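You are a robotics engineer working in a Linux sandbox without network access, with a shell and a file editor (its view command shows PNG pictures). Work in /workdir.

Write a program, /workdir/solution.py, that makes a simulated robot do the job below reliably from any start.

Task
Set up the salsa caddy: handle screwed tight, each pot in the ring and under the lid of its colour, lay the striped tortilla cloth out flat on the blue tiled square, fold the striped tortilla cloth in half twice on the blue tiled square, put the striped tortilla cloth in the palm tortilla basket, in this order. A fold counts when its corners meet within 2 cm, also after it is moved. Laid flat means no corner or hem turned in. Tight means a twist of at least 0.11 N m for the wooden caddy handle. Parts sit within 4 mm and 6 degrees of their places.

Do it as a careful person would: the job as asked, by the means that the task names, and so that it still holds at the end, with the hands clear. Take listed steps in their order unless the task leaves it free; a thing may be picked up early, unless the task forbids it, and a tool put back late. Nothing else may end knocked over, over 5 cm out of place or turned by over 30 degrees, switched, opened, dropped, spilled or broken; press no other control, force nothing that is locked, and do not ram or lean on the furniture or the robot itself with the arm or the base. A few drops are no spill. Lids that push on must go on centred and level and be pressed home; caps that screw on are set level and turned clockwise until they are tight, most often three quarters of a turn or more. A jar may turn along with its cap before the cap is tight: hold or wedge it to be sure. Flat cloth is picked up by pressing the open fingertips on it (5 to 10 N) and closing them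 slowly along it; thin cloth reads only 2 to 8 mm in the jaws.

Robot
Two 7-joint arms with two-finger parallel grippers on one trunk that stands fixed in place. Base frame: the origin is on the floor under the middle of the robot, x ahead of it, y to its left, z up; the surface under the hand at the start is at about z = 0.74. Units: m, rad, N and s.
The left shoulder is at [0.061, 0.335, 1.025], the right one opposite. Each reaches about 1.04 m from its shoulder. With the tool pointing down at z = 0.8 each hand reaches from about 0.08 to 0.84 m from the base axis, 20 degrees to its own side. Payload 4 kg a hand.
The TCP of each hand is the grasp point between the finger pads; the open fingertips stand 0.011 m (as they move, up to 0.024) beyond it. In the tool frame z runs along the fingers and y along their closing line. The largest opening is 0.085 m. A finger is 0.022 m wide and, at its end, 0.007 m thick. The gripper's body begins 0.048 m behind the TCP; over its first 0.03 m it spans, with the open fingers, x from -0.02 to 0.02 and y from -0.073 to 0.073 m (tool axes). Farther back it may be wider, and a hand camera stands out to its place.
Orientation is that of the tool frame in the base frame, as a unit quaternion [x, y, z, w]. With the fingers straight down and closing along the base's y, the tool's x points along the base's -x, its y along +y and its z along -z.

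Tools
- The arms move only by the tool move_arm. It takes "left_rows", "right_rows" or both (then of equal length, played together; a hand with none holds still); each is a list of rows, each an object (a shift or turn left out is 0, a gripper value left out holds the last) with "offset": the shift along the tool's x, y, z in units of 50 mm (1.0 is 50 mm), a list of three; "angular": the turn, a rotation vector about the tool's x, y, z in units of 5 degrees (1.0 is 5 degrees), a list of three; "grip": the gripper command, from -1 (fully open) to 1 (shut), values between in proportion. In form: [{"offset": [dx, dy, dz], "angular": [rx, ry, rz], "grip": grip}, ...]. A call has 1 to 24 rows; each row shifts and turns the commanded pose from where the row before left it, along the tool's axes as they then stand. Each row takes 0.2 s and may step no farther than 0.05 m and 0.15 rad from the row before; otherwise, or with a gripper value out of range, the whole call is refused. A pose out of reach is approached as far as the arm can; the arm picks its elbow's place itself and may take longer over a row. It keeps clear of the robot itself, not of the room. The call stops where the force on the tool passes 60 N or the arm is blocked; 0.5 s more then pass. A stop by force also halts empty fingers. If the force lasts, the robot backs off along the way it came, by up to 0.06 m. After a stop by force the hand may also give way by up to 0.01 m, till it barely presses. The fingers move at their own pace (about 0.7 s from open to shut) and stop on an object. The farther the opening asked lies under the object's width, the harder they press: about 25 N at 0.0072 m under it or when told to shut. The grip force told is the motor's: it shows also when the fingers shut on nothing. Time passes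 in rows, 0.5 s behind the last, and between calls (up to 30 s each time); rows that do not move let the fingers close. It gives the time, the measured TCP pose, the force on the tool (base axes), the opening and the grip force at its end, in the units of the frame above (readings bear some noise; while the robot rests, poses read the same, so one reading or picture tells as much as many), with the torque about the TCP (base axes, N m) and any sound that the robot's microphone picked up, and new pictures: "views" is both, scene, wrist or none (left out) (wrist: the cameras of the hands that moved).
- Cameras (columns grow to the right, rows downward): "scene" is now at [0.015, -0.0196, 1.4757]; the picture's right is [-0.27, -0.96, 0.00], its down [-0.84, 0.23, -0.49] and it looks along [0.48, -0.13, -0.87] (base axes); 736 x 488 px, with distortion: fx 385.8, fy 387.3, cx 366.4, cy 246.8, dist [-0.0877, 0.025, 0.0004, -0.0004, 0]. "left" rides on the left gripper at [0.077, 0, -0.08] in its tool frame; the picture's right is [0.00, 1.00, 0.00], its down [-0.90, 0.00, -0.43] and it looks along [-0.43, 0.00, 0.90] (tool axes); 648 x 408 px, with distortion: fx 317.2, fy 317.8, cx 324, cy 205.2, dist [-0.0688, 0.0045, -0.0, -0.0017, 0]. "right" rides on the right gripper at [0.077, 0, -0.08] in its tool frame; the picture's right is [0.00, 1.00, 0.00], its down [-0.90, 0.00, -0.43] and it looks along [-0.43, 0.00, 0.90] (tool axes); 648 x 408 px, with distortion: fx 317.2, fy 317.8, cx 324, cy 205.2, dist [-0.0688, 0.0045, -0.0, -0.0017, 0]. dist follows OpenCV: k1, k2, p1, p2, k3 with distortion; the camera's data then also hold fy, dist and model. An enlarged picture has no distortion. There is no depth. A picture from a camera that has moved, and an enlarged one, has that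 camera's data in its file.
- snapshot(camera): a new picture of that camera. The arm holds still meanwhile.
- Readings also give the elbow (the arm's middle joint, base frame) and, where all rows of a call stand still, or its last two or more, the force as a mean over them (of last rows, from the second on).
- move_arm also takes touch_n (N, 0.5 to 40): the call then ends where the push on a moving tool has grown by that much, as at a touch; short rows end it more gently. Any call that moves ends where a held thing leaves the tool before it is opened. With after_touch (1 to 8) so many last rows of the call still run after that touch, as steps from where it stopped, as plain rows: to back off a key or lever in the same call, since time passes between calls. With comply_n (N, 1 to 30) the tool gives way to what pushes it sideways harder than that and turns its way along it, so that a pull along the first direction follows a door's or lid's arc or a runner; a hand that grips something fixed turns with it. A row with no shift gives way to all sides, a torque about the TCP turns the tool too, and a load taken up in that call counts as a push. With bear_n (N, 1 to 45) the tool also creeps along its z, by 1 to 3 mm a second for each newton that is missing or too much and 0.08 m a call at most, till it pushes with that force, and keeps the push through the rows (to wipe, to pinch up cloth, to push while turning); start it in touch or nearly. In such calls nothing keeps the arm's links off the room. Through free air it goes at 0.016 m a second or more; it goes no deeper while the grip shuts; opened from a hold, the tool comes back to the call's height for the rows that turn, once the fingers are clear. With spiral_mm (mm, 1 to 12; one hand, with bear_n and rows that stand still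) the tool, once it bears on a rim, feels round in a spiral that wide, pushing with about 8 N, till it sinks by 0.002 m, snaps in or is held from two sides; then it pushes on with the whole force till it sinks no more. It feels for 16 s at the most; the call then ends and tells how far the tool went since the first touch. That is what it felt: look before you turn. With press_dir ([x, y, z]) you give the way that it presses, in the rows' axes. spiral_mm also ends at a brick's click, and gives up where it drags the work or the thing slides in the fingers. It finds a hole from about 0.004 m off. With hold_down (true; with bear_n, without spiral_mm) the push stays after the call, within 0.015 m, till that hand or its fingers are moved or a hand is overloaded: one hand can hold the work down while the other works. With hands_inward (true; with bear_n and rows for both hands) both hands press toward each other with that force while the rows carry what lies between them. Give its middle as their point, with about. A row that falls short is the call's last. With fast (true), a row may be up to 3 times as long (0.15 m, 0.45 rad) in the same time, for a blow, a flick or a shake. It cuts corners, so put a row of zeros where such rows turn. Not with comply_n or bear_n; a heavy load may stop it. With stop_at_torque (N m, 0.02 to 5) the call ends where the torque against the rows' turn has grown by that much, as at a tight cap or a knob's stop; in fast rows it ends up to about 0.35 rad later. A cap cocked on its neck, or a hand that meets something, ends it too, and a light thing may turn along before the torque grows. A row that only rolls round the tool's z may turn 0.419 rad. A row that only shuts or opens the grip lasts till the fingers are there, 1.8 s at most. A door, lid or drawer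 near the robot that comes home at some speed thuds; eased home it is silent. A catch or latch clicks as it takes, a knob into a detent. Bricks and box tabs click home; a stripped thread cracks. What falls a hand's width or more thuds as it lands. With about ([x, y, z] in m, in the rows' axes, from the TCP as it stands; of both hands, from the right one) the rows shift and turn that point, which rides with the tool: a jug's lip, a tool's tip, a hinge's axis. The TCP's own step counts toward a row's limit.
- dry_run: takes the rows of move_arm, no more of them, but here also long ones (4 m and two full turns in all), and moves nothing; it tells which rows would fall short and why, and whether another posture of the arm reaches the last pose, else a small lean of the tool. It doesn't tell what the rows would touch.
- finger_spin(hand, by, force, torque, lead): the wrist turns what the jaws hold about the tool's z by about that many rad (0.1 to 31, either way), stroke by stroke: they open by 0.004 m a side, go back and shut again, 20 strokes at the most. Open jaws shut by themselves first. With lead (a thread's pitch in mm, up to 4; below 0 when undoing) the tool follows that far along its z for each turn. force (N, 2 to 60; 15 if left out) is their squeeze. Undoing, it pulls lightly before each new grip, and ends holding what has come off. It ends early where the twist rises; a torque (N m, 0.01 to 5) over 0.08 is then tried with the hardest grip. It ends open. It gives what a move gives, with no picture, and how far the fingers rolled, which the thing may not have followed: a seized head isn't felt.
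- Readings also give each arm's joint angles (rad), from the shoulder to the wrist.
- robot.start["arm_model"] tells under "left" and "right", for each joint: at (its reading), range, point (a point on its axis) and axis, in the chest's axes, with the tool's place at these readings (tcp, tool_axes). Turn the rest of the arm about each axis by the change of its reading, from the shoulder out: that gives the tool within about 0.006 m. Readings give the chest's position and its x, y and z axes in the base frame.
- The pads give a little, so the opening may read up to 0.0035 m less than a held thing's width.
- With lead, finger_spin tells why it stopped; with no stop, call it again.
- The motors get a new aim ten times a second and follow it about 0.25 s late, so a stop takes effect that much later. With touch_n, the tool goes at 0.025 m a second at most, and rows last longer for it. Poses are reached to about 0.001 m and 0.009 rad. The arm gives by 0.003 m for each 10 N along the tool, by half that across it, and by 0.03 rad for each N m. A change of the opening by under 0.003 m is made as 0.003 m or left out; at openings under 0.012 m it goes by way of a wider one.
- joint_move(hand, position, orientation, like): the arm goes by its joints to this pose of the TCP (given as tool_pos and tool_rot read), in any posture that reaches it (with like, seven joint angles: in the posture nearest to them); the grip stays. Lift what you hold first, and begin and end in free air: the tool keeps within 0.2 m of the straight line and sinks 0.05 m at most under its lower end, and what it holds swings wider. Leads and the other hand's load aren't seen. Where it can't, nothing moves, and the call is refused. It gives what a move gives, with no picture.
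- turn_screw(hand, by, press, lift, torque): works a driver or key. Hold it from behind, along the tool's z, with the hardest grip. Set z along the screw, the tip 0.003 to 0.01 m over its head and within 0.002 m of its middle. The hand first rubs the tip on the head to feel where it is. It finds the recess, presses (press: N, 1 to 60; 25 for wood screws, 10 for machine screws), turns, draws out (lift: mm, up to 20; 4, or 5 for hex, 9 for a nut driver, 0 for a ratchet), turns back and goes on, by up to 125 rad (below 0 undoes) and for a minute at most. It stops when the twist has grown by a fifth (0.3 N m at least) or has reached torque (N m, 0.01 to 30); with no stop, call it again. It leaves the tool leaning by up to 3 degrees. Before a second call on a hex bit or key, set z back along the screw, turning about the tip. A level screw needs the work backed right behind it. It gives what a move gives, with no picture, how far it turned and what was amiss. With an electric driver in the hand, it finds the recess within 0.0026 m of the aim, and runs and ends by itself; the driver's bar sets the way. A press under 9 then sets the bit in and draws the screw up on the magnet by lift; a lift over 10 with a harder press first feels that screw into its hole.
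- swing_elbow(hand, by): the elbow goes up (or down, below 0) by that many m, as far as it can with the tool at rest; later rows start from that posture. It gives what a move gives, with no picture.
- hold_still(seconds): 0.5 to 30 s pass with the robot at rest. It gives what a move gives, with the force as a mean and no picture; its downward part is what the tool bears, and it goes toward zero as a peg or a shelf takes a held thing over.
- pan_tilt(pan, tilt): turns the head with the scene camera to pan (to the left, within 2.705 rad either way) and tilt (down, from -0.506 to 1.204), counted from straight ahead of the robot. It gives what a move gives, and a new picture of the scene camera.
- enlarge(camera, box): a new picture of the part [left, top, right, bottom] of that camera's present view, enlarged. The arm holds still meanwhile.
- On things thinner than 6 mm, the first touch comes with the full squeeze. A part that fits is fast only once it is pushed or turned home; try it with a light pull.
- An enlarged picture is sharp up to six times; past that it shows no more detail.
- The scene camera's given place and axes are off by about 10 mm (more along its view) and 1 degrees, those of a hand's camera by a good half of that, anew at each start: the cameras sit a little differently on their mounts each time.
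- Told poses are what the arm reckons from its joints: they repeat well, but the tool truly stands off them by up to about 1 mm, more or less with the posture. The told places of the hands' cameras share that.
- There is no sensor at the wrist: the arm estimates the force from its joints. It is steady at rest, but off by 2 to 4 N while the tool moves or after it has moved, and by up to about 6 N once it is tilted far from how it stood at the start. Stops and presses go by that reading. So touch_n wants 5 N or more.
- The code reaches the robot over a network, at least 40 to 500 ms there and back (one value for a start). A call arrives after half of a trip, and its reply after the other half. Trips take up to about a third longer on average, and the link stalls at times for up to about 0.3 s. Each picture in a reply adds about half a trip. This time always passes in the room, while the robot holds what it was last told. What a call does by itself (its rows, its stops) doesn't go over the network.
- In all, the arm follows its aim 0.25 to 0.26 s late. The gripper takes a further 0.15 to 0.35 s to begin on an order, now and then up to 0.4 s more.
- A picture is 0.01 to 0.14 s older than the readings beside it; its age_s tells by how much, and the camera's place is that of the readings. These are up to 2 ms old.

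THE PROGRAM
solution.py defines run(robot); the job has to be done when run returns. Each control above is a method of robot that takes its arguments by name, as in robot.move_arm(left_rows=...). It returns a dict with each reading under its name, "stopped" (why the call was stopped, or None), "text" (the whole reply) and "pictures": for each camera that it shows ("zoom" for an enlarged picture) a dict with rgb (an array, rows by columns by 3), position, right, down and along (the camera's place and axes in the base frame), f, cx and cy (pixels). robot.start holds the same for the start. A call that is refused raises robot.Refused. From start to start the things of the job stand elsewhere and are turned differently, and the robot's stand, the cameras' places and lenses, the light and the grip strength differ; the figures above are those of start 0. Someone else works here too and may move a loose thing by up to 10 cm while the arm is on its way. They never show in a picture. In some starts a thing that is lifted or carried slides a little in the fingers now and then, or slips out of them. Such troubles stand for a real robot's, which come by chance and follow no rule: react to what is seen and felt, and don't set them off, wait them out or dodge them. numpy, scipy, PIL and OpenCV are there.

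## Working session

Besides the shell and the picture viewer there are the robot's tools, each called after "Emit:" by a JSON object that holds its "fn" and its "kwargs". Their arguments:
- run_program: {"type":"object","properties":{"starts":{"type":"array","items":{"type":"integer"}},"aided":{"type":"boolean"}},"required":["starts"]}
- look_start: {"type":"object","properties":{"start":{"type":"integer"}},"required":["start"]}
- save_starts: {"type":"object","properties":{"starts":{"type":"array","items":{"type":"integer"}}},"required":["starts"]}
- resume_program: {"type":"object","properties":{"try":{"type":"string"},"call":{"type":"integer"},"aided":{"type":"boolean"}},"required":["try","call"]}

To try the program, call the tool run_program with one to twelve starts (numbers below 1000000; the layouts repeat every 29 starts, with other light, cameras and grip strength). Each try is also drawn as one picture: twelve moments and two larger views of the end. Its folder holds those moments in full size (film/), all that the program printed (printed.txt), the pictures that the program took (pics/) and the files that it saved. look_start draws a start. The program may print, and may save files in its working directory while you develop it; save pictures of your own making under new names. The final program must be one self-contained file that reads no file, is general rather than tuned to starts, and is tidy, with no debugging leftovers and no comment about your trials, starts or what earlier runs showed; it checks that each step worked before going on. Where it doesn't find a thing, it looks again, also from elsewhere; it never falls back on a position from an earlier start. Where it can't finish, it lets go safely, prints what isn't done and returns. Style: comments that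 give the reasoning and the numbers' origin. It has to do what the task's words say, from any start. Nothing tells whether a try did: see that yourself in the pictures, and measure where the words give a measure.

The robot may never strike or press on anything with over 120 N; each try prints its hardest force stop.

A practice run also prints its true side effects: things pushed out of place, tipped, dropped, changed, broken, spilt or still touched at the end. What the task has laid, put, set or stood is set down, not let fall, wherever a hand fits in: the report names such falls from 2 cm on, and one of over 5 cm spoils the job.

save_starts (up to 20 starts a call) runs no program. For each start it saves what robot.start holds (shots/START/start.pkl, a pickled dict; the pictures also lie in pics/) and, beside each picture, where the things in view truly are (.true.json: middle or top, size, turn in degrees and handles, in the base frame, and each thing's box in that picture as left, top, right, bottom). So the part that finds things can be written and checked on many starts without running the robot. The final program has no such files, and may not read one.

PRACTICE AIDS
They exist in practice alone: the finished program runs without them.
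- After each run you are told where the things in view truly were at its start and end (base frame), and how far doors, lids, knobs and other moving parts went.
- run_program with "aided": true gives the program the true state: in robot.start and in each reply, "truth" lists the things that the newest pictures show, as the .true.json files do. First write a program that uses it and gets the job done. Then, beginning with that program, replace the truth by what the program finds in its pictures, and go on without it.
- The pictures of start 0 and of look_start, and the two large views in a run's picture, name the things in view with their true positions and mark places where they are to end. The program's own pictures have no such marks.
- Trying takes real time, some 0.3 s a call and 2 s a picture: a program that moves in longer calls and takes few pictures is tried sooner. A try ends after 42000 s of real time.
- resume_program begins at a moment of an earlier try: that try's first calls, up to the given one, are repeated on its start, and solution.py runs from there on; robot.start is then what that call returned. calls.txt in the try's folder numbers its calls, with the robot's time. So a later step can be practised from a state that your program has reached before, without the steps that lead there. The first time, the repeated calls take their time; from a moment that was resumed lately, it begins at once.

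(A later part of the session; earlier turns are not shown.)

```bash
cd /workdir/dev && cat src/40_caddy.py
```

```text
# ---------------------------------------------------------------- setting up the caddy

# For each kind of part: its width in the jaws, the opening to come down with, and the TCP's height
# over its foot. The pads then cover a pot's upright wall, a lid's knob and the handle's head.
GRASP = {"pot": (0.057, 0.072, 0.040), "lid": (0.016, 0.036, 0.040), "handle": (0.028, 0.05, 0.104)}
TIGHT = 0.16                # N m: the task's 0.11, and more than the reading's noise on top
WRIST_LIMIT = 2.7           # of the last joint's 3.05 rad


def room_for_hand(angle):
    """How far from the mounted handle the tool's axis must stay, by the angle between its yaw and
    the way to the handle: first the hand's flat back faces it, then its knuckles, then its camera."""
    return np.interp(np.abs(wrap(angle)), [0.5, 1.2, np.pi], [0.062, 0.11, 0.14])


class Caddy:
    """Builds the caddy with the right hand, on whose side all its parts lie."""

    hand = "right"

    def __init__(self, rig, square):
        self.rig, self.square = rig, square
        self.layout, self.lidded = None, set()
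        self.held = self.first_seen = None      # the part in the jaws and its first picture, in the tool's frame

    def survey(self):
        """Look over the table right of the square; if that fails, again from higher and wider."""
        close = [(x, y, 0.33) for x, y in ((-0.08, -0.1), (-0.1, -0.3), (-0.08, -0.5), (0.12, -0.44), (0.03, -0.3),
                                           (0.12, -0.16))]
        wide = [(x, y, 0.42) for x, y in ((0.1, 0.0), (-0.1, 0.0), (-0.05, -0.2), (-0.12, -0.4), (-0.05, -0.6),
                                          (0.14, -0.55), (0.16, -0.38), (0.14, -0.22))]
        for stations in (close, wide):
            self.rig.unwind(self.hand)
            views = [self.rig.look_from(self.hand, self.square.world((x, y)), height) for x, y, height in stations]
            try:
                self.layout = Layout(views, Chart(self.square, (-0.26, 0.34), (-0.68, 0.12), 0.0025), self.lidded)
                return self.layout
            except Trouble:
                if stations is wide:
                    raise

    def look_closer(self, part):
        """Fit a leaning or badly seen part again, from three sides of its own axis."""
        rim, views = part.at(PROFILE[part.kind][0][1]), []
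        for side in OUTWARD[::20]:
            way = unit(part.axis * [0.6, 0.6, 1] + [*0.25 * side, 0])
            views.append(self.rig.look_from(self.hand, rim + 0.26 * way / way[2], 0.31, lean=swing(UP, way) / 2))
        closer = fit_leaning(views, part.kind, part.colour, rim)
        note("closer", part, closer)
        if closer.support < 0.5:
            raise Trouble(f"the {part} was not made out")
        part.foot, part.axis = closer.foot, closer.axis

    def stands(self, view, part):
        """Whether a new view still shows the part where it was found."""
        again = fit_part([view], part, (0.005, 0.003, 0.002), (0.3, 0.3, *UPRIGHT[2:]))
        note("stands", part, again.support, dist(again.foot, part.foot))
        return again.support > 0.3 and dist(again.foot, part.foot) < 0.004

    def grasp_yaw(self, part, wanted):
        """The yaw that keeps the fingers clearest of the part's neighbours and the camera clear of
        the handle; among equally good ones, the nearest to the wrist turn that is wanted."""
        def merit(turn):
            along = toward(middle + turn)
            fingers = [part.at(0.03)[:2] + side * (GRASP[part.kind][1] / 2 + 0.008) * along[::-1] * [1, -1]
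                       for side in (-1, 1)]
            room = [dist(finger, place) - radius for finger in fingers
                    for place, radius, top in self.layout.obstacles(part) if TABLE + top > part.at(0.015)[2]]
            to_handle = self.layout.stud - part.at(0.12)
            room.append(np.hypot(*to_handle[:2]) - room_for_hand(middle + turn - heading(to_handle)))
            return (0 if part.kind == "handle" else min(min(room), 0.03)) - 0.002 * abs(turn - wanted)

        middle = np.pi + heading(part.foot - SHOULDER[self.hand])
        return middle + max(np.arange(-2.2, 2.21, 0.1), key=merit)

    def pick(self, part, wanted_turn=0.0):
        """Take a part along its own axis, and right it slowly, so that nothing slops over."""
        rig, hand = self.rig, self.hand
        width, opening, height = GRASP[part.kind]
        if part.kind != "handle" and (part.tilt > 0.1 or part.support < 0.7):
            self.look_closer(part)
        rig.unwind(hand)
        yaw = self.grasp_yaw(part, wanted_turn)
        lean = swing(UP, part.axis) * (part.tilt > 0.1)     # less than 6 degrees is the fit's noise
        pos, rot = reaching(hand, part.at(height), yaw, lean)
        near = pos - 0.045 * rot[:, 2]
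        rig.move(Leg({hand: reaching(hand, above(near, 0.2), yaw)}, opening=OPEN),
                 Leg({hand: within_reach(hand, near, rot)}))
        if not self.stands(rig.snap(hand), part):
            raise Trouble(f"the {part} is no longer where it was seen")
        rig.move(Leg({hand: None}, opening=opening), Leg({hand: (pos + 0.02 * part.axis, rot)}, 0.06))
        if rig.go(hand, (pos, rot), 0.025, touch_n=8):
            raise Trouble(f"the fingers met something on the way to the {part}")
        rig.move(Leg({hand: None}, opening=(opening, width), rows=3), Leg({hand: None}, opening=0))
        if abs(rig.opening(hand) - width) > 0.005:
            raise Trouble(f"the jaws read {rig.opening(hand):.3f} m, not the width of the {part}")
        # The pads centre and align the part along their closing line, the tool's y.
        axis = unit(rig.rot(hand).T @ turned(lean) @ UP * [1, 0, 1])
        middle = rig.rot(hand).T @ (part.at(height) - rig.pos(hand)) * [1, 0, 1]
        self.held = Part(part.kind, part.colour, middle - height * axis, axis)
        self.first_seen = self.see_held(rig.snap(hand))
        rig.move(*(Leg({hand: self.holding_at(part.foot + lift * UP, yaw)}, 0.03) for lift in (0.009, 0.02)))

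    def held_now(self):
        pos, rot, held = self.rig.pos(self.hand), self.rig.rot(self.hand), self.held
        return Part(held.kind, held.colour, pos + rot @ held.foot, rot @ held.axis)

    def holding_at(self, foot, yaw):
        """The pose that has the held part upright with its foot at this point."""
        lean = swing(pointing_down(yaw) @ self.held.axis, UP)
        return within_reach(self.hand, foot, pointing_down(yaw, lean), self.held.foot)

    def see_held(self, view):
        """The held part as the hand's camera shows it, in the tool's frame."""
        pos, rot = self.rig.pos(self.hand), self.rig.rot(self.hand)
        seen = fit_part([view], self.held_now(), (0.008, 0.005, 0.003, 0.002), (2, 2, 0.1, 0.01, 0.01))
        note("held", self.held_now(), seen)
        return Part(seen.kind, seen.colour, rot.T @ (seen.foot - pos), rot.T @ seen.axis, seen.support)

    def check_hold(self):
        """Feel that the part is still held, and see whether it has slid. One close picture tells
        its pose only to about 2 mm and 4 degrees, so just a larger change since the grasp counts."""
        if abs(self.rig.opening(self.hand) - GRASP[self.held.kind][0]) > 0.008:
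            raise Trouble(f"the {self.held} slipped out of the fingers")
        view = self.rig.snap(self.hand)
        seen, first, height = self.see_held(view), self.first_seen, GRASP[self.held.kind][2]
        slide, turn = seen.at(height) - first.at(height), swing(first.axis, seen.axis) * [0, 1, 0]
        note("slide", slide * 1000, np.degrees(turn))
        if seen.support > 0.5 and (np.abs(slide).max() > 0.003 or np.linalg.norm(turn) * height > 0.003):
            axis = turned(turn) @ self.held.axis
            self.held = Part(seen.kind, seen.colour, self.held.at(height) + slide * [1, 0, 1] - height * axis, axis)
            self.first_seen = seen
        return view

    def route(self, part, goal, yaw):
        """Poses that carry the held part to over `goal`: low, but 15 mm clear of what it crosses,
        and round the mounted handle, which is taller than the fingers are long."""
        hand, stud, start = self.hand, self.layout.stud[:2], self.held_now().foot[:2]
        share = np.linspace(0, 1, 13)
        first = wrist_turn(hand, start, yaw_and_lean(self.rig.rot(hand))[0])
        turns = first + (wrist_turn(hand, goal, yaw) - first) * share
        yaws = turns + np.pi + np.linspace(*(heading(end[:2] - SHOULDER[hand][:2]) for end in (start, goal)), len(share))
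        points = np.linspace(start, goal[:2], len(share))
        if part.kind != "handle":
            bearings = heading(start - stud) + wrap(heading(goal[:2] - stud) - heading(start - stud)) * share
            radii = np.maximum(np.linspace(dist(start, stud), dist(goal, stud), len(share)),
                               room_for_hand(yaws - bearings - np.pi) + 0.004)
            points[1:-1] = (stud + radii[:, None] * toward(bearings).T)[1:-1]
        heights = [max([BOARD] + [top for place, radius, top in self.layout.obstacles(part)
                                  if dist(point, place) < radius + 0.055]) + 0.015 for point in points]
        heights = ndimage.maximum_filter1d(heights, 3)
        heights = np.minimum(np.maximum.accumulate(heights), np.maximum.accumulate(heights[::-1])[::-1])
        return [self.holding_at(above(point, height), angle) for point, height, angle in zip(points, heights, yaws)]

    def follow(self, poses):
        speeds = 0.03 + 0.07 * np.sin(np.linspace(0, np.pi, len(poses)))      # no jolt at either end
        self.rig.move(*(Leg({self.hand: pose}, speed) for pose, speed in zip(poses, speeds)))

    def lower(self, foot, yaw):
        """Lower the held part till it touches; returns how far over `foot` its own foot stopped."""
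        self.rig.go(self.hand, self.holding_at(foot - 0.006 * UP, yaw), 0.015, touch_n=6)
        return self.held_now().foot[2] - foot[2]

    def release(self, kind):
        self.rig.go(self.hand, opening=GRASP[kind][1])
        self.held = None
        pos, rot = self.rig.shifted(self.hand, 0.035 * UP)
        self.rig.move(Leg({self.hand: within_reach(self.hand, pos, rot)}, 0.06),
                      Leg({self.hand: reaching(self.hand, above(pos, 0.2), yaw_and_lean(rot)[0])}, 0.15))

    def bring(self, part, goal, yaw, seat):
        """Carry a part to `goal` and let `seat` set it in; if that fails, put it back."""
        way = []
        try:
            self.pick(part, wrist_turn(self.hand, goal, yaw))
            way = self.route(part, goal, yaw)
            self.follow(way)
            view = self.check_hold()
            if not any([self.stands(view, top) for top in self.layout.tops.values() if top is not part]):
                raise Trouble("the base is no longer where it was seen")
            seat(goal, yaw)
        except Trouble:
            if way and self.rig.opening(self.hand) > GRASP[part.kind][0] - 0.008:
                self.follow(way[::-1])
                self.lower(above(part.foot, 0), yaw_and_lean(way[0][1])[0])
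            raise
        finally:
            self.release(part.kind)

    def onto_stud(self, goal, yaw):
        """The handle's bore takes the stud from about 1.2 mm off and then sinks 9 mm onto the
        thread, which begins 5 mm over the plate. Try the aim, then two circles round it."""
        for offset in [(0, 0), *0.0017 * OUTWARD[::10], *0.0032 * OUTWARD[::5]]:
            aim = goal + [*offset, 0]
            self.rig.go(self.hand, self.holding_at(aim + 0.018 * UP, yaw), 0.03)
            gap = self.lower(aim, yaw)
            note("peck", offset, gap)
            if gap < 0.009:
                return
            self.rig.go(self.hand, self.rig.shifted(self.hand, 0.004 * UP))
        raise Trouble("the handle did not go onto the stud")

    def into_seat(self, goal, yaw):
        """A pot in its ring, or a lid on its pot. One that lands on the rim stops 6 to 12 mm high."""
        for offset in [(0, 0), *0.002 * OUTWARD[::10]]:
            aim = goal + [*offset, 0]
            self.rig.go(self.hand, self.holding_at(aim + 0.017 * UP, yaw), 0.06)
            gap = self.lower(aim, yaw)
            note("seat", self.held, offset, gap)
            if gap < 0.003:
                return
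            self.rig.go(self.hand, self.rig.shifted(self.hand, 0.008 * UP))
            self.check_hold()
        raise Trouble(f"the {self.held} did not go into its seat")

    def tighten(self):
        """Spin the handle down its five turns of 1.25 mm thread, and prove the twist."""
        rig, hand = self.rig, self.hand
        _, opening, height = GRASP["handle"]
        pos = self.layout.handle.at(height)
        yaw = np.pi + heading(pos - SHOULDER[hand])
        rig.unwind(hand)
        rig.move(Leg({hand: reaching(hand, above(pos, 0.2), yaw)}, opening=OPEN),
                 Leg({hand: reaching(hand, pos + 0.045 * UP, yaw)}))
        try:
            if not self.stands(rig.snap(hand), self.layout.handle):
                raise Trouble("the base is no longer where it was seen")
            rig.go(hand, reaching(hand, pos, yaw), 0.06, opening)
            for _ in range(6):      # a call turns about 15 rad at most
                if rig.call("finger_spin", hand=hand, by=15, force=20, torque=0.16, lead=1.25)["stopped"]:
                    if any(self.twist(angle) > TIGHT for angle in (0.03, 0.06, 0.12)):
                        return self.make_room()
            raise Trouble("the handle did not get tight")
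        finally:
            self.release("handle")

    def twist(self, angle):
        """The torque with which the handle resists a small further turn. The reading drifts while
        the arm moves, so it is taken at rest, against the reading once the jaws have let go."""
        rig, hand = self.rig, self.hand
        rig.go(hand, opening=0)
        rig.go(hand, (rig.pos(hand), turned(-angle * UP) @ rig.rot(hand)), rows=4)
        twisting = rig.state[f"{hand}_moment"][2]
        rig.go(hand, opening=GRASP["handle"][1])
        note("twist", angle, twisting - rig.state[f"{hand}_moment"][2])
        return twisting - rig.state[f"{hand}_moment"][2]

    def make_room(self):
        """If the base crowds the square, or its far ring is beyond an upright hand's reach, lift it
        aside by its handle, by less than the 5 cm allowed."""
        rig, hand, layout = self.rig, self.hand, self.layout

        def lack(shift):
            crowding = self.square.local(layout.stud + shift)[1] + BASE_RADIUS + SQUARE / 2 + 0.03
            beyond = max(dist(ring + shift, SHOULDER[hand]) for ring in layout.rings.values()) - 0.705
            blocked = any(dist(layout.stud + shift, part.foot) < BASE_RADIUS + RIM + 0.01
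                          for part in layout.loose.values())
            return max(crowding, 0) + 2 * max(beyond, 0) + (0.1 + 10 * blocked) * np.linalg.norm(shift)

        shift = min((np.append(length * way, 0) for length in (0, 0.022, 0.033, 0.044) for way in OUTWARD), key=lack)
        if lack(0 * shift) - lack(shift) > 0.01:
            rig.go(hand, opening=0)
            rig.move(*(Leg({hand: rig.shifted(hand, step)}, 0.025) for step in (0.012 * UP, shift + 0.012 * UP, shift)))

    def mount_handle(self):
        if not self.survey().handle_on:
            stud = self.layout.stud
            self.bring(self.layout.handle, stud, np.pi + heading(stud - SHOULDER[self.hand]), self.onto_stud)
            if not self.survey().handle_on:
                raise Trouble("the handle does not stand on the stud")
        self.tighten()
        self.layout = None

    def place(self, kind, colour):
        """One pot or lid; the survey that checks it also serves the next part."""
        layout = self.layout or self.survey()
        try:
            if (kind, colour) in layout.loose:
                goal = above(layout.rings[colour], SEAT[kind])
                # The hand's flat back goes toward the handle, as far as the wrist's range allows.
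                yaw = heading(layout.stud - goal)
                turn = wrist_turn(self.hand, goal, yaw)
                self.bring(layout.loose[kind, colour], goal, yaw - turn + np.clip(turn, -WRIST_LIMIT, WRIST_LIMIT),
                           self.into_seat)
                if kind == "lid":
                    self.lidded.add(colour)
                if (kind, colour) in self.survey().loose:
                    raise Trouble(f"the {colour} {kind} is not seen in its place")
        except Trouble:
            self.layout = None
            raise
```

```bash
cd /workdir/dev && cat src/50_sheet.py src/55_grip.py
```

```text
# ---------------------------------------------------------------- seeing the cloth

CLOTH = 0.295               # side of the cloth, measured as it lies flat
BASKET = 0.21               # outer side of the basket, whose corners are rounded by 0.03
BASKET_HEIGHT = 0.04


def fabric(rgb):
    """Masks of what has the cloth's colours, and of its magenta stripes alone. Ratios of the
    colours are used, since shadows leave them much as they are."""
    red, green, blue = np.log(np.moveaxis(cv2.GaussianBlur(rgb, (0, 0), 0.8), -1, 0) + 0.02)
    warmth, pink = red - blue, (red + blue) / 2 - green     # warmth: tiles under -0.2, cloth 0.15, wood 0.58
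    striped = (pink > 0.08) & (warmth > 0.12) & (blue > green - 0.05) & (blue - green > 0.6 * pink - 0.15)
    return striped | ((warmth > -0.06) & (warmth < 0.35) & (np.abs(pink) < 0.1)), striped & (pink > 0.35)


def fabric_on_weave(rgb):
    """The same in the basket, which tints the cloth; its weave has only a third as much blue as red."""
    stripes = fabric(rgb)[1]
    return grown(stripes, 1) | (rgb[..., 2] > 0.5 * rgb[..., 0] + 0.02), stripes


def ramp(value, bad, good):
    """A mark that goes from 0 at `bad` to 1 at `good`."""
    return np.clip((value - bad) / (good - bad), 0, 1)


class Block:
    """Something that stands on the table: a square with rounded corners, or a cylinder.
    Of a hollow one only the wall is in the way."""

    def __init__(self, frame, width, radius, height, hollow=False):
        self.frame, self.radius, self.height, self.hollow = frame, radius, height, hollow
        self.straight = width / 2 - radius

    def outside(self, points):
        """How far points lie outside its outline; below 0 within."""
        past = np.abs(self.frame.local(points)) - self.straight
        return np.linalg.norm(np.maximum(past, 0), axis=-1) + np.minimum(past.max(axis=-1), 0) - self.radius

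    def clearance(self, balls):
        """The least gap to any of the balls (x, y, z, radius)."""
        beside = np.abs(self.outside(balls)) if self.hollow else np.maximum(self.outside(balls), 0)
        return np.min(np.hypot(beside, np.maximum(balls[:, 2] - TABLE - self.height, 0)) - balls[:, 3])

    def silhouette(self, view, chart, height):
        """1 where it covers a chart that is drawn at that height."""
        rim = self.frame.world(np.sign(OUTWARD) * self.straight + OUTWARD * self.radius)
        rays = np.concatenate([above(rim, 0.005), above(rim, self.height)]) - view.pos
        points = view.pos + rays * (TABLE + height - view.pos[2]) / rays[:, 2:]
        hull = cv2.convexHull(np.int32(chart.index(points)[:, ::-1] * 16))
        return cv2.fillConvexPoly(np.zeros(chart.xy.shape[:2], np.float32), hull, 1, shift=4)


def basket_at(frame):
    return Block(frame, BASKET, 0.03, BASKET_HEIGHT, hollow=True)


def find_basket(view, near):
    """The basket within 0.13 m of `near`: its opening, as a step up in yellow, is matched at every turn."""
    chart, small = (Chart(Frame(near), (-half, half), (-half, half), 0.002) for half in (0.289, 0.159))
    red, green, blue = np.log(np.moveaxis(cv2.GaussianBlur(view.draw(chart, BASKET_HEIGHT)[0], (0, 0), 1), -1, 0) + 0.01)
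    yellow = np.clip(2 * green - red - blue, 0.12, 0.45)        # wood 0.1 to 0.25, the weave 0.3 and more
    found = []
    for yaw in np.radians(np.arange(-44, 46, 2)):
        basket = basket_at(Frame(near, yaw))
        # The outer walls count for neither side, since they take on the colour of what they face.
        within, around = (area * (1 - cv2.GaussianBlur(area, (0, 0), 4)) for area in
                          (np.float32(basket.outside(small.xy) < -0.004), 1 - basket.silhouette(view, small, BASKET_HEIGHT)))
        _, best, _, place = cv2.minMaxLoc(cv2.matchTemplate(yellow, within / within.sum() - around / around.sum(), cv2.TM_CCORR))
        found.append((best, Frame(chart.point(place[::-1]) - small.origin, yaw)))
    contrast, frame = max(found, key=lambda entry: entry[0])
    note("basket", contrast, frame.centre, frame.yaw)
    return basket_at(frame) if contrast > 0.08 else None


def find_stripes(view, chart, height):
    """Points of the largest cluster of the cloth's stripes. Nothing else in the room is magenta,
    whereas the floor beyond the table's edge has much the cloth's hue."""
    rgb, seen = view.draw(chart, height)
    stripes = opened(fabric(rgb)[1] & seen, 1)
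    points = chart.xy[stripes & main_blob(grown(stripes, round(0.04 / chart.cell)), stripes)]
    return points if len(points) * chart.cell ** 2 > 3e-4 else None


class Tip:
    """A corner of the cloth's outline, with the directions of the two edges that leave it."""

    def __init__(self, sheet, index):
        self.index, self.point = index, sheet.along(index)
        self.edges = unit([sheet.along(index + 45 * way) - sheet.along(index + 6 * way) for way in (1, -1)])
        self.inward = unit(self.edges.sum(axis=0))
        self.angle = np.arccos(np.clip(self.edges[0] @ self.edges[1], -1, 1))
        # A true corner of the cloth is square, and has one stripe, which runs along one of its edges.
        # That stripe is 11 mm wide, and begins 18 mm from one hem and 30 mm from the opposite one.
        steps = np.arange(0.006, 0.056, 0.002)
        patch = self.point + steps[:, None, None] * self.edges[0] + steps[:, None] * self.edges[1]
        stripes = sheet.chart.read(sheet.stripes, patch)
        band = (steps > 0.013) & (steps < 0.047)
        match = max(ndimage.maximum_filter1d(side[band], 5, axis=0).mean(axis=1).max() - 4 * side[~band].mean()
                    for side in (stripes, stripes.T))
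        self.true = ramp(match, 0.4, 0.9) * ramp(abs(self.angle - np.pi / 2), 0.65, 0.25)


class Sheet:
    """The cloth as one view shows it on a chart. What the `hidden` blocks cover is left out,
    since the caddy's stone and its white pot have the cloth's hue."""

    def __init__(self, view, chart, hidden=(), height=0.003, masks=fabric):
        self.chart = chart
        rgb, seen = view.draw(chart, height)
        for block in hidden:
            seen &= block.silhouette(view, chart, height) == 0
        mask, stripes = masks(rgb)
        mask = main_blob(opened(closed(mask & seen, 1), round(0.004 / chart.cell)), stripes)
        self.mask = ndimage.binary_fill_holes(mask)
        self.stripes = stripes & self.mask
        if self.stripes.sum() * chart.cell ** 2 < 2e-4:
            raise Trouble("the cloth was not seen")
        self.open = self.mask.sum() * (chart.cell / CLOTH) ** 2     # the share of it that lies open
        self.centre = chart.xy[self.mask].mean(axis=0)
        self.depth = ndimage.distance_transform_edt(self.mask) * chart.cell
        edge = ndimage.gaussian_filter1d(chart.point(outline(self.mask)), 1.5, axis=0, mode="wrap")
        length = np.concatenate([[0], np.cumsum(np.linalg.norm(np.diff(edge, axis=0), axis=1))])
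        self.edge = np.stack([np.interp(np.arange(0, length[-1], 0.001), length, values) for values in edge.T], axis=1)

    def along(self, millimetres):
        """Points of the outline, which runs anticlockwise."""
        return self.edge[millimetres % len(self.edge)]

    def farthest(self, direction):
        return Tip(self, np.argmax(self.edge @ direction))

    def tips(self):
        ahead, behind = (np.roll(self.edge, shift, axis=0) - self.edge for shift in (-25, 25))
        angle = np.angle((behind @ [1, 1j]) / (ahead @ [1, 1j])) % (2 * np.pi)
        sharpest = (angle == ndimage.minimum_filter1d(angle, 45, mode="wrap")) & (angle < 2.65)
        return [Tip(self, index) for index in np.flatnonzero(sharpest)]

    def hem(self):
        """How much each point of the outline looks like a hem: stripes run along a hem or square
        to it, while a chance fold cuts them at any angle. Angles times four make the two alike."""
        down, across = np.gradient(cv2.GaussianBlur(np.float32(self.stripes), (0, 0), 1.5))
        slope = (down + 1j * across) * np.exp(1j * self.chart.frame.yaw) * (self.depth > 0.006)
        grain, weight = (ndimage.gaussian_filter(layer, 0.015 / self.chart.cell)
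                         for layer in (slope ** 4, np.abs(slope) ** 4))
        grain /= weight + 1e-7
        tangent = unit(np.roll(self.edge, -12, axis=0) - np.roll(self.edge, 12, axis=0)) @ [1, 1j]
        rows, cols = np.round(self.chart.index(self.edge)).astype(int).T
        return np.real(grain[rows, cols] / tangent ** 4)

    def corners(self):
        """Where straight lines fitted to four sides meet: far left, near left, near right, far right."""
        frame, size = bounding_box(self.edge, self.chart.frame.yaw)
        local = frame.local(self.edge)
        side = np.argmin(np.hstack([size / 2 - local, size / 2 + local]), axis=1)
        lines = []
        for number in range(4):
            dx, dy, x, y = cv2.fitLine(np.float32(self.edge[side == number] * 1000), cv2.DIST_L1, 0, 0.01, 0.001)[:, 0]
            lines.append(np.cross([x / 1000, y / 1000, 1], [dx, dy, 0]))
        meets = np.cross(lines, np.roll(lines, -1, axis=0))
        return meets[:, :2] / (meets[:, 2:] + 1e-9)

    @property
    def sides(self):
        """Lengths of the left, near, right and far side."""
        return np.linalg.norm(self.corners - np.roll(self.corners, -1, axis=0), axis=1)

    def ends(self):
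        """The points of the outline that lie nearest to the corners."""
        return self.edge[np.linalg.norm(self.corners[:, None] - self.edge, axis=-1).argmin(axis=1)]

    @property
    def blunt(self):
        """How far the outline stays short of each corner: 0.004 at a whole one, more at one turned in."""
        return np.linalg.norm(self.corners - self.ends, axis=1)

    def handholds(self):
        """Pairs of places to hang the cloth up by, each with a mark and the direction in which the
        rest of the cloth lies. Best is a whole hem with its two corners. Hung by part of a hem, the
        cloth comes down with the next hem in the open, and two corners are neighbours two times in three."""
        for first, second in itertools.permutations(self.tips, 2):
            length = (second.index - first.index) % len(self.edge)
            chord = dist(first.point, second.point)
            if not 0.115 < chord < 1.1 * CLOTH:
                continue
            hem = ramp(np.roll(self.hem, -first.index)[12:length - 12].mean(), 0.0, 0.75)
            hem *= ramp(chord * 1000 / length, 0.8, 0.94)
            mark = hem * min(chord / CLOTH, 1) + 0.25 * (first.true + second.true)
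            along = unit(second.point - first.point)
            inward = toward(heading(along) + np.pi / 2)
            # Whole corners are pinched so far in that the hem itself stays out of the jaws.
            places = [first.point + 0.018 * along + 0.03 * inward, second.point - 0.018 * along + 0.03 * inward]
            if hem < 0.3 or chord < 0.85 * CLOTH or self.chart.read(self.depth, places).min() < 0.012:
                # Where a hem ends in a fold, a second layer lies under its last part.
                places = [tip.point + 0.023 * tip.inward if hem < 0.3 or tip.true > 0.5 else
                          self.along(tip.index + way * round(np.interp(tip.angle, (1.7, 2.1), (18, 28)))) + 0.016 * inward
                          for tip, way in ((first, 1), (second, -1))]
            yield mark, places, inward if hem > 0.3 else self.centre - np.mean(places, axis=0)


# ---------------------------------------------------------------- holding the cloth

PINCH = 0.04                # opening from which flat cloth buckles up surely, in a ridge 2 cm high
HELD = 0.0009               # shut jaws read 0, or 0.0015 and more with cloth in them
# A hand as balls (x, y, z, radius) in its tool frame, measured in pictures: fingers and their
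# links, the camera and its bracket, the box opposite to that, the body and the wrist.
HAND_SHAPE = np.array([(0, 0.02, 0.008, 0.014), (0, -0.02, 0.008, 0.014), (0, 0.035, -0.025, 0.018),
                       (0, -0.035, -0.025, 0.018), (0, 0.045, -0.06, 0.025), (0, -0.045, -0.06, 0.025),
                       (0.08, 0, -0.088, 0.024), (0.06, 0, -0.125, 0.025), (-0.042, 0, -0.085, 0.026),
                       (0, 0, -0.1, 0.045), (0, 0, -0.16, 0.05), (0, 0, -0.23, 0.06), (0, 0, -0.31, 0.07)])


def hand_balls(pose):
    return np.column_stack([pose[0] + HAND_SHAPE[:, :3] @ pose[1].T, HAND_SHAPE[:, 3]])


def tips_at(hand, xy, height, yaw, lean=(0, 0, 0)):
    """The pose that has the fingertips at this place; on the table, level with each other if it can be."""
    arguments = hand, above(xy, height), pointing_down(yaw, lean), (0, 0, fingertips(PINCH / 2))
    pose = within_reach(*arguments, level_jaws=height < 0.03)
    return pose if pose[1][2, 2] < -np.cos(0.62) else within_reach(*arguments)


def room(hand, pose, blocks):
    """The hand's gap to the blocks. A lean that lifts a fingertip off the table counts as no room."""
    gap = min(block.clearance(hand_balls(pose)) for block in blocks)
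    return min(gap, 0.2 - abs(pose[1][2, 1])) if pose[0][2] < TABLE + 0.04 else gap


def press(rig, hands, force=7):
    """Bear on the table with the fingertips; the push takes a second or two to build up."""
    for _ in range(5):
        rig.move(Leg(dict.fromkeys(hands), rows=4), bear_n=force)
        if min(rig.force(hand)[2] for hand in hands) > force - 2:
            return


def level_with(rig, poses):
    """The poses, at the height at which the hands now bear on the table."""
    return {hand: (np.append(pos[:2], rig.pos(hand)[2]), rot) for hand, (pos, rot) in poses.items()}


def pinch(rig, goals, force=7):
    """Press on the cloth and close slowly along it, while the hands slide to their goals.
    Returns whether every hand has got some of it."""
    hands = list(goals)
    press(rig, hands, force)
    goals = level_with(rig, goals)
    for _ in range(3):
        width = max(rig.opening(hand) for hand in hands)
        try:
            rig.move(Leg(goals, opening=(width, 0), rows=width / 0.0041 + 0.1), Leg(dict.fromkeys(hands), rows=2),
                     bear_n=force)
            break
        except Slipped:     # a heap that gives way between the fingers is reported so too
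            pass
    note("pinch", [rig.opening(hand) for hand in hands], [rig.state[hand + "_finger_force"] for hand in hands])
    return min(rig.opening(hand) for hand in hands) > HELD


def check_hold(rig, hands):
    if min(rig.opening(hand) for hand in hands) < HELD:
        raise Slipped("the cloth slipped out of the fingers")


def station(left, right, height=0.004):
    """Where two hands stand together: x and y of their middle, the direction that has the left hand
    on its left, their distance, and the height of their fingertips."""
    return np.array([*(left + right) / 2, wrap(heading(left - right) - np.pi / 2), dist(left, right), height])


def altered(place, span=None, height=None):
    return np.array([*place[:3], place[3] if span is None else span, place[4] if height is None else height])


def stations(frame, span, path):
    """The stations of a path that is given as (x in the frame, height)."""
    return [np.array([*frame.world((x, 0)), frame.yaw, span, height]) for x, height in path]


class Pair:
    """Both hands moving as one, their jaws closing across the line between them. Each has its
    camera on the outside or (flipped) on the inside, as suits the stations on its `route` best."""

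    def __init__(self, rig, blocks, route):
        self.rig, self.blocks, self.place = rig, blocks, route[0]
        options = []
        for self.flips in itertools.product((0, np.pi), repeat=2):
            gaps, poses = zip(*map(self.stand, route))
            turns = np.unwrap([[wrist_turn(hand, pos, yaw_and_lean(rot)[0]) for hand, (pos, rot) in both.items()]
                               for both in poses], axis=0)
            options.append((min(*gaps, 0.05 * (3.15 - np.abs(turns).max())) - 1e-4 * sum(self.flips), self.flips))
        self.margin, self.flips = max(options)

    def stand(self, place):
        """The least gap and the hands' poses at a station. The hands lean about their closing
        lines, no more than keeps them 0.015 m off each other and off what stands about."""
        frame, leans = Frame(place[:2], place[2]), np.arange(-0.35, 0.36, 0.05)
        yaws = place[2] + np.add(self.flips, (-np.pi / 2, np.pi / 2))
        poses = [[tips_at(hand, frame.world((0, SIDE[hand] * place[3] / 2)), place[4], yaw, lean * pointing_down(yaw)[:, 1])
                  for lean in leans] for hand, yaw in zip(HANDS, yaws)]
        left, right = (np.array([hand_balls(pose) for pose in side]) for side in poses)
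        left, right = left[:, None, :, None], right[None, :, None, :]
        between = (np.linalg.norm(left[..., :3] - right[..., :3], axis=-1) - left[..., 3] - right[..., 3]).min(axis=(2, 3))
        free = np.minimum.outer(*([room(hand, pose, self.blocks) for pose in side] for hand, side in zip(HANDS, poses)))
        gaps, slant = np.minimum(np.minimum(between, free), 0.015), np.add.outer(leans ** 2, leans ** 2)
        best = np.unravel_index(np.argmax(gaps - 0.04 * slant), gaps.shape)
        return gaps[best] - 0.01 * slant[best], {hand: side[number] for hand, side, number in zip(HANDS, poses, best)}

    def glide(self, route, speed=0.13, opening=None, **options):
        legs = []
        for place in route:
            steps = np.linspace(self.place, place, 2 + int(abs(place[2] - self.place[2]) / 0.24))[1:]
            legs += [Leg(self.stand(step)[1], speed if self.place[4] > 0.055 else speed / 2, opening) for step in steps]
            self.place = place
        return self.rig.move(*legs, **options)

    def come_down(self, opening=PINCH):
        """The hands turn while they are well apart, and above the caddy's handle (0.142 m)."""
        note("pair", self.place, self.flips, self.margin)
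        if self.margin < 0:
            raise Trouble("there is no room for the hands at the cloth")
        self.glide([altered(self.place, max(self.place[3], 0.26), 0.19), altered(self.place, height=0.16),
                    altered(self.place, height=0.026), self.place], 0.2, opening)

    def lift(self, height, then):
        self.glide([altered(self.place, height=height), then])
        self.rig.move(Leg(dict.fromkeys(HANDS), rows=3))        # lets the cloth stop swinging
        note("lifted", [self.rig.opening(hand) for hand in HANDS])
        check_hold(self.rig, HANDS)

    def pinch(self, place, force=7):
        self.place = place
        return pinch(self.rig, self.stand(place)[1], force)

    def slide(self, place, force=6, **jaws):
        """Move with the fingertips pressed on: they grip the cloth better than the table does."""
        press(self.rig, HANDS, force)
        self.place = place
        self.rig.move(Leg(level_with(self.rig, self.stand(place)[1]), 0.04, **jaws), bear_n=force)

    def leave(self):
        for place in (altered(self.place, height=0.04), altered(self.place, height=0.16),
                      altered(self.place, max(self.place[3], 0.26), 0.2)):
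            try:
                self.glide([place], 0.2)
            except Slipped:     # open fingers that come off the cloth can be reported so too
                self.glide([place], 0.2)
```

```bash
cd /workdir/dev && cat src/60_cloth.py src/90_main.py
```

```text
# ---------------------------------------------------------------- the cloth's steps

# Ways of laying hanging cloth down, as (x from where its middle is to lie, height of the fingertips).
# They begin at a shallow slope, so that the lower hem is dragged into trailing, and go on at
# 45 degrees, at which the cloth neither slides nor piles up.
LAY_WHOLE = [(-0.18, 0.258), (-0.09, 0.218), (0.058, 0.055), (0.088, 0.025), (0.076, 0.004)]
LAY_HALF = [(-0.17, 0.175), (-0.16, 0.14), (-0.03, 0.1), (0.05, 0.017), (0.06, 0.008)]
# Into the basket the packet is drawn over the near rim, which keeps all four layers trailing.
LAY_IN_BASKET = [(-0.115, 0.2), (-0.115, 0.145), (-0.025, 0.095), (0.057, 0.022), (0.066, 0.013)]
SHAPES = [(CLOTH, CLOTH), (CLOTH, CLOTH / 2), (CLOTH / 2, CLOTH / 2)]       # after 0, 1 and 2 folds


class ClothJob:
    """Spreads the cloth on the square, folds it twice and puts it in the basket."""

    def __init__(self, rig, square, caddy_centre):
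        self.rig, self.square = rig, square
        self.caddy = [Block(Frame(caddy_centre), 2 * radius, radius, height)        # base with pots, knobs, handle
                      for radius, height in ((BASE_RADIUS, 0.065), (0.073, 0.085), (0.015, 0.143))]
        # The cloth has 0.027 m to spare on each side of the square; use them to keep off the caddy.
        crowding = square.local(caddy_centre)[1] + BASE_RADIUS + 0.04 + CLOTH / 2
        self.spot = Frame(square.world((0, np.clip(crowding, 0, 0.016))), square.yaw)
        self.basket = None

    @property
    def blocks(self):
        """What the hands must keep off: also all that stands 0.055 m or more behind the square."""
        return self.caddy + [self.basket, Block(Frame(self.square.world((0.53, 0)), self.square.yaw), 0.6, 0, 0.27)]

    # ---- looking

    def stand_back(self, back=0.0):
        rig = self.rig
        if min(rig.pos(hand)[2] for hand in HANDS) < TABLE + 0.19:
            rig.move(Leg({hand: within_reach(hand, *rig.raised(hand, 0.2)) for hand in HANDS}))
        rig.move(Leg({hand: reaching(hand, above((0.46 - back, 0.6 * self.square.centre[1] + (0.38 + back) * SIDE[hand]), 0.31), np.pi)
                      for hand in HANDS}))
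        for hand in HANDS:
            rig.unwind(hand)

    def views_of(self, xy):
        """Views of a place left of the square: the head's, then the left hand's from two sides."""
        yield self.rig.zoom(xy, 0.3)
        for shift in (0.0, 0.08):
            yield self.rig.look_from("left", xy + (shift, -shift), 0.45)

    def look_at_basket(self):
        near = self.square.world((-0.06, 0.32))
        for view in self.views_of(near):
            self.basket = find_basket(view, near)
            if self.basket:
                return
        raise Trouble("the basket was not seen")

    def look(self):
        """The cloth on and about the square, or None if it is not there."""
        self.stand_back()
        view = self.rig.zoom(self.square.world((0.02, 0.02)), 0.29)
        keep_look(view)
        try:
            return Sheet(view, Chart(self.square, (-0.21, 0.25), (-0.25, 0.3), 0.0015), self.caddy)
        except Trouble:
            return None

    def lies_with(self, sheet, folds):
        """Whether the cloth lies on the square in the shape that so many true folds give it. Layers
        that miss each other by the 2 cm allowed make a side 1 cm longer."""
        return (sheet is not None and np.abs(sheet.sides - 2 * SHAPES[folds]).max() < 0.01
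                and sheet.blunt.max() < 0.01 + 0.002 * folds and sheet.open > 0.96 / 2 ** folds
                and np.abs(self.square.local(sheet.edge)).max() < SQUARE / 2)

    def lies_in_basket(self):
        self.stand_back()
        view = self.rig.look_from("left", self.basket.frame.centre, 0.33)
        keep_look(view)
        try:
            sheet = Sheet(view, Chart(self.basket.frame, (-0.14, 0.14), (-0.14, 0.14), 0.0015), (), 0.01, fabric_on_weave)
        except Trouble:
            return False
        note_sheet(self, sheet)
        return np.abs(sheet.sides - CLOTH / 2).max() < 0.02 and self.basket.outside(sheet.edge).max() < 0.005

    # ---- spreading

    def trail(self, xy, yaw, opening=PINCH):
        """Hang the cloth up by one place and drag it down across the square, which draws a corner out behind."""
        rig, hand = self.rig, "left"
        rig.move(Leg({hand: tips_at(hand, xy, 0.17, yaw)}, opening=opening), Leg({hand: tips_at(hand, xy, 0.014, yaw)}, 0.12))
        if not pinch(rig, {hand: tips_at(hand, xy, 0, yaw)}):
            raise Trouble("the pinch got no cloth")
        rig.go(hand, tips_at(hand, xy + 0.1 * (self.spot.centre - xy), 0.32, yaw), 0.18)
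        self.drag_down(hand)

    def drag_down(self, hand):
        start, end = self.spot.world([(-0.15, -0.07), (0.12, 0.1)])
        yaw = np.pi - 0.6 * SIDE[hand]
        self.rig.move(Leg({hand: tips_at(hand, self.spot.world((0.03, 0.08)), 0.41, yaw)}, 0.18),
                      Leg({hand: tips_at(hand, start, 0.39, yaw)}, 0.12))
        check_hold(self.rig, [hand])
        self.rig.move(*(Leg({hand: tips_at(hand, start + share * (end - start), 0.39 - 0.38 * share, yaw)}, 0.15)
                        for share in (0.25, 0.5, 0.75, 1)))
        self.rig.move(Leg({hand: None}, opening=PINCH, rows=4), Leg({hand: tips_at(hand, end, 0.2, yaw)}, 0.15))

    def trail_by_any(self, grips, opening=PINCH):
        """Trail the cloth by the first of these (place, yaw) at which the left hand has room."""
        for xy, yaw in grips:
            for turn in sorted((yaw, yaw + np.pi), key=lambda angle: abs(wrist_turn("left", xy, angle))):
                if room("left", tips_at("left", xy, 0, turn), self.blocks) > 0.012 and abs(wrist_turn("left", xy, turn)) < 2.7:
                    return self.trail(xy, turn, opening)
        raise Trouble("there is no room for a hand at the cloth")

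    def fetch(self):
        """Bring the cloth to the square from wherever it lies."""
        chart = Chart(self.square, (-0.22, 0.45), (-0.3, 0.6), 0.002)
        for view in self.views_of(self.square.world((0.12, 0.33))):
            stripes = find_stripes(view, chart, 0.03)
            if stripes is not None:
                break
        else:
            raise Trouble("the cloth was not seen")
        # Seen from straight above, the heap's unknown height no longer shifts it.
        closer = find_stripes(self.rig.look_from("left", stripes.mean(axis=0), 0.33), chart, 0.03)
        stripes = stripes if closer is None else closer
        middle = stripes.mean(axis=0) + 0.015 * unit(self.square.centre - stripes.mean(axis=0))
        self.trail_by_any(((xy, np.pi) for xy in [middle] + sorted(stripes[::10], key=lambda xy: dist(xy, middle))), 0.05)

    def plan_spread(self, places, inward):
        """The pair that takes the cloth by two places, and the direction (+1: away from the robot)
        in which it is then laid: the held hem goes first, so that its tuck opens outward."""
        plans = []
        for left, right in (places, places[::-1]):
            start = station(left, right)
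            way = -np.sign(toward(start[2]) @ inward)
            if abs(start[2]) < 1.9:
                route = stations(self.spot, start[3], [(-0.19 * way, 0.3), (0.12 * way, 0.004)])
                plans.append((Pair(self.rig, self.blocks, [start] + route), way))
        return max(plans, key=lambda plan: plan[0].margin + 0.002 * plan[1])

    def spread(self, pair, way):
        """Hang the cloth up by two places, draw it taut between them and lay it down on the square."""
        rig, span = self.rig, pair.place[3]
        pair.come_down()
        if not pair.pinch(pair.place):
            pair.slide(pair.place, opening=(0.004, PINCH), rows=6)
            pair.leave()
            raise Trouble("a pinch got no cloth")
        hang = np.hypot(CLOTH, CLOTH - span)        # down to the farthest corner
        pair.lift(0.16, stations(self.spot, span, [(-0.04 * way, hang + 0.02)])[0])
        if span < CLOTH - 0.045:
            taut = pair.glide([altered(pair.place, CLOTH - 0.033)], 0.025, touch_n=5)
            span = dist(*(rig.pos(hand) + fingertips(0) * rig.rot(hand)[:, 2] for hand in HANDS)) - 0.01 * taut
            note("stretched", taut, span, [rig.opening(hand) for hand in HANDS])
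            check_hold(rig, HANDS)
            pair.glide([altered(pair.place, span)])
        pair.glide(stations(self.spot, span, [(way * x, z) for x, z in [(-0.19, hang - 0.008)] + LAY_WHOLE]))
        check_hold(rig, HANDS)
        # The last step back has brushed the hem outward. Opening on the table, and moving on and
        # apart meanwhile, draws the pinched ridge out flat.
        pair.slide(stations(self.spot, span + 0.008, [(0.12 * way, 0.004)])[0], 8, opening=(0.004, PINCH), rows=8)
        pair.leave()

    def plan_stretch(self, sheet, side):
        """The pair that presses on the outermost 8 mm at both ends of a hem, and the station at
        which it has that hem taut, and drawn out toward its place on the square."""
        first, second = sheet.corners[side], sheet.corners[(side + 1) % 4]
        hem = Frame(first, heading(second - first))
        local = hem.local(sheet.edge)
        reach = local[np.abs(local[:, 1]) < 0.016, 0]
        low, high = reach.min(), reach.max()
        places = hem.world([(low - 0.003, 0.012), (high + 0.003, 0.012)])
        shares = 0.003 + np.maximum([low, dist(first, second) - high], 0)       # the blunter end goes farther
        apart = np.clip(CLOTH + 0.006 - (high - low), 0.012, 0.045) * shares / shares.sum() * [-1, 1]
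        short = CLOTH / 2 - 0.012 - (places - self.spot.centre) @ toward(self.spot.yaw + (side + 1) * np.pi / 2)
        goals = places + np.outer(apart, hem.axes[0]) - np.outer(np.maximum(short, 0.002), hem.axes[1])
        routes = [[station(*places[::order]), station(*goals[::order])] for order in (1, -1)]
        return max(((Pair(self.rig, self.blocks, route), route[1]) for route in routes if abs(route[0][2]) < 1.9),
                   key=lambda plan: plan[0].margin)

    def stretch(self, sheet, done):
        """Stretch the shortest hem that is not yet `done`. That pulls out pleats, and the kinks that
        pinches leave near corners, which no hanging undoes. Returns whether there was one to stretch."""
        lack = CLOTH - np.linalg.norm(sheet.ends - np.roll(sheet.ends, -1, axis=0), axis=1)
        beyond = [np.max((self.spot.centre - sheet.ends) @ toward(self.spot.yaw + (side + 1) * np.pi / 2)) - CLOTH / 2
                  for side in range(4)]
        need = np.maximum(lack, np.subtract(beyond, 0.006))
        for side in np.argsort(-need):
            if need[side] > 0.009 and side not in done:        # a taut hem measures 0.005 short
                done.add(side)
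                pair, end = self.plan_stretch(sheet, side)
                note("act", "S%d:%d%s" % (side, need[side] * 1000, "" if pair.margin > 0.002 else "x"))
                if pair.margin > 0.002:
                    pair.come_down(0.005)
                    pair.slide(end, 9)
                    pair.leave()
                    return True
        return False

    def open_further(self, sheet, chance):
        """Spread the cloth by its best handhold, or trail it if it has none. `chance` blurs the
        marks, so that a choice which leads nowhere is not made for ever."""
        luck = np.random.default_rng(len(sheet.edge))
        holds = [(mark + chance * luck.normal(), places, inward) for mark, places, inward in sheet.handholds() if mark > 0.3]
        least = 0.42 + 2 * chance * luck.random()
        for mark, places, inward in sorted(holds, key=lambda hold: -hold[0])[:5]:
            if mark > least and dist(*places) > 0.075:
                pair, way = self.plan_spread(places, inward)
                note("hold", mark, self.square.local(places).tolist(), way, pair.margin)
                if pair.margin > 0.004:
                    return self.spread(pair, way)
        tips = sorted(sheet.tips, key=lambda tip: -tip.true - 4 * dist(tip.point, sheet.centre) + 2 * chance * luck.normal())
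        note("trail")
        return self.trail_by_any([(tip.point + 0.03 * tip.inward, heading(tip.inward) + np.pi / 2) for tip in tips]
                                 + [(sheet.centre, np.pi)])

    def flatten(self):
        best, idle, stretched = 0, 0, set()
        for _ in range(ROUNDS):
            sheet = self.look()
            self.look_at_basket()
            note_sheet(self, sheet)
            try:
                if sheet is None or np.abs(self.square.local(sheet.centre)).max() > SQUARE / 2:
                    self.fetch()
                elif sheet.open > 0.85 and sheet.blunt.max() < 0.025 and self.stretch(sheet, stretched):
                    continue
                elif self.lies_with(sheet, 0):
                    return sheet
                else:
                    best, idle = (sheet.open, 0) if sheet.open > best + 0.03 or idle > 4 else (best, idle + 1)
                    stretched.clear()
                    self.open_further(sheet, 0.03 + (0.1 * idle if sheet.open < 0.75 else 0.03 * idle))
            except Trouble as trouble:
                print(f"flatten: {trouble}")
                self.recover()
        raise Trouble("the cloth did not come to lie flat")

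    def recover(self):
        """After a slip or a stop: lay down what a hand still holds, and free both hands."""
        rig = self.rig
        holding = [hand for hand in HANDS if HELD < rig.opening(hand) < 0.011 and rig.pos(hand)[2] > TABLE + 0.07][:1]
        free = [hand for hand in HANDS if hand not in holding]
        rig.move(Leg(dict.fromkeys(free), opening=PINCH, rows=4))
        rig.move(Leg({hand: within_reach(hand, *rig.raised(hand, 0.3 if holding else 0.2)) for hand in HANDS}))
        apart = np.append(rig.pos("left")[:2] - rig.pos("right")[:2], 0)
        shift = unit(apart) * max(0.0, 0.28 - np.linalg.norm(apart)) / len(free)
        rig.move(Leg({hand: within_reach(hand, *rig.shifted(hand, SIDE[hand] * shift)) for hand in free}))
        for hand in free:
            rig.home(hand)
        for hand in holding:
            self.drag_down(hand)

    # ---- folding

    def carry_doubled(self, start, frame, path, shift=(0, 0)):
        """Pinch the cloth at a station, let it hang from there, and lay it down about the frame's middle."""
        route = stations(frame, start[3], path)
        pair = Pair(self.rig, self.blocks, [start, route[0], altered(route[-1], height=0.05)])
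        pair.come_down()
        caught = pair.pinch(start + [*shift, 0, 0, 0], 8)
        peek(self.rig)
        if caught:
            pair.lift(route[0][4], route[0])
            peek(self.rig)
            pair.glide(route[1:], 0.1)
            check_hold(self.rig, HANDS)
            self.rig.move(Leg(dict.fromkeys(HANDS), opening=0.022, rows=4))
        else:
            pair.slide(pair.place, opening=(0.004, PINCH), rows=6)
        pair.leave()

    def fold_first(self, sheet):
        """A pinch holds the cloth doubled, so a hem that is carried over comes down turned in.
        Instead the cloth is pinched on the line of the fold: its halves then hang side by side,
        and are laid down together."""
        far, near = sheet.corners[[0, 3]].mean(axis=0), sheet.corners[[1, 2]].mean(axis=0)
        inset = 0.02 * unit(near - far)
        self.carry_doubled(station(far + inset, near - inset), Frame(self.spot.centre, self.spot.yaw - np.pi / 2), LAY_HALF)

    def fold_second(self, sheet):
        """The left side is the open one, where both layers must be well in the pinch."""
        left, right = sheet.corners[[0, 1]].mean(axis=0), sheet.corners[[2, 3]].mean(axis=0)
        across = unit(right - left)
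        self.carry_doubled(station(left + 0.026 * across, right - 0.016 * across), self.spot, LAY_HALF)

    def put_away(self, sheet):
        """Take the packet by its last fold. The inner fingers stay in place while the outer ones
        push the fold up against them, so that the layers don't slide on each other."""
        self.look_at_basket()
        left, _, _, right = sheet.corners
        across = unit(left - right)
        start = station(left - 0.022 * across, right + 0.018 * across)
        start[:2] -= 0.003 * toward(start[2])
        self.carry_doubled(start, self.basket.frame, LAY_IN_BASKET, -0.017 * toward(start[2]))

    def do(self):
        """The three steps. A missed pinch leaves the cloth as it was, and is tried again."""
        try:
            sheet = self.flatten()
            for folds, step in enumerate((self.fold_first, self.fold_second, self.put_away)):
                if not self.lies_with(sheet, folds):
                    raise Trouble(f"the corners do not meet after fold {folds}")
                for _ in range(3):
                    step(sheet)
                    sheet = self.look()
                    note_sheet(self, sheet)
                    if not self.lies_with(sheet, folds):
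                        break
            if not self.lies_in_basket():
                raise Trouble("the cloth is not seen folded in the basket")
        except Trouble:
            self.recover()
            raise


# ---------------------------------------------------------------- the job

def find_workplace(rig):
    """Find the tiled square with the head, then use its stars to calibrate all three cameras."""
    for hand in HANDS:
        rig.home(hand)
    for aim in ((0.5, 0.0), (0.5, 0.25), (0.5, -0.25), (0.8, 0.0)):
        square = find_square(rig.turn_head(np.array(aim)))
        if square:
            break
    else:
        raise Trouble("the blue tiled square was not seen")
    rig.turn_head(square.world((0, 0.05)))
    views = [rig.zoom(square.centre, 0.25)]
    for hand in HANDS:
        views += [rig.look_from(hand, square.world((x, y * SIDE[hand])), height, np.pi + turn * SIDE[hand])
                  for x, y, height, turn in ((0, 0.03, 0.4, 1.57), (0, 0.15, 0.36, 0), (0.04, 0, 0.3, 0),
                                             (0, -0.15, 0.36, 0), (0, 0, 0.4, -1.57))]
        rig.home(hand)
    square, rig.mounts = calibrate(views, square)
    return square


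def persist(step, *arguments, tries=4):
    """Run a step, which looks anew each time, until it works."""
    for left in range(tries - 1, -1, -1):
        try:
            return step(*arguments)
        except Trouble as trouble:
            print(f"{step.__name__}: {trouble}")
            if not left:
                raise


def run(robot):
    rig = Rig(robot)
    undone = ["handle", *(f"{colour} {kind}" for kind in ("pot", "lid") for colour in COLOURS), "cloth"]
    try:
        square = persist(find_workplace, rig)
        caddy = Caddy(rig, square)
        persist(caddy.mount_handle)
        undone.remove("handle")
        for kind, colour in itertools.product(("pot", "lid"), COLOURS):
            persist(caddy.place, kind, colour)
            undone.remove(f"{colour} {kind}")
        rig.home(caddy.hand)
        persist(ClothJob(rig, square, caddy.layout.stud).do)
        undone.remove("cloth")
    except Trouble:
        print("Not done:", ", ".join(undone))
    for hand in HANDS:
        rig.go(hand, opening=OPEN)
        rig.home(hand)
```

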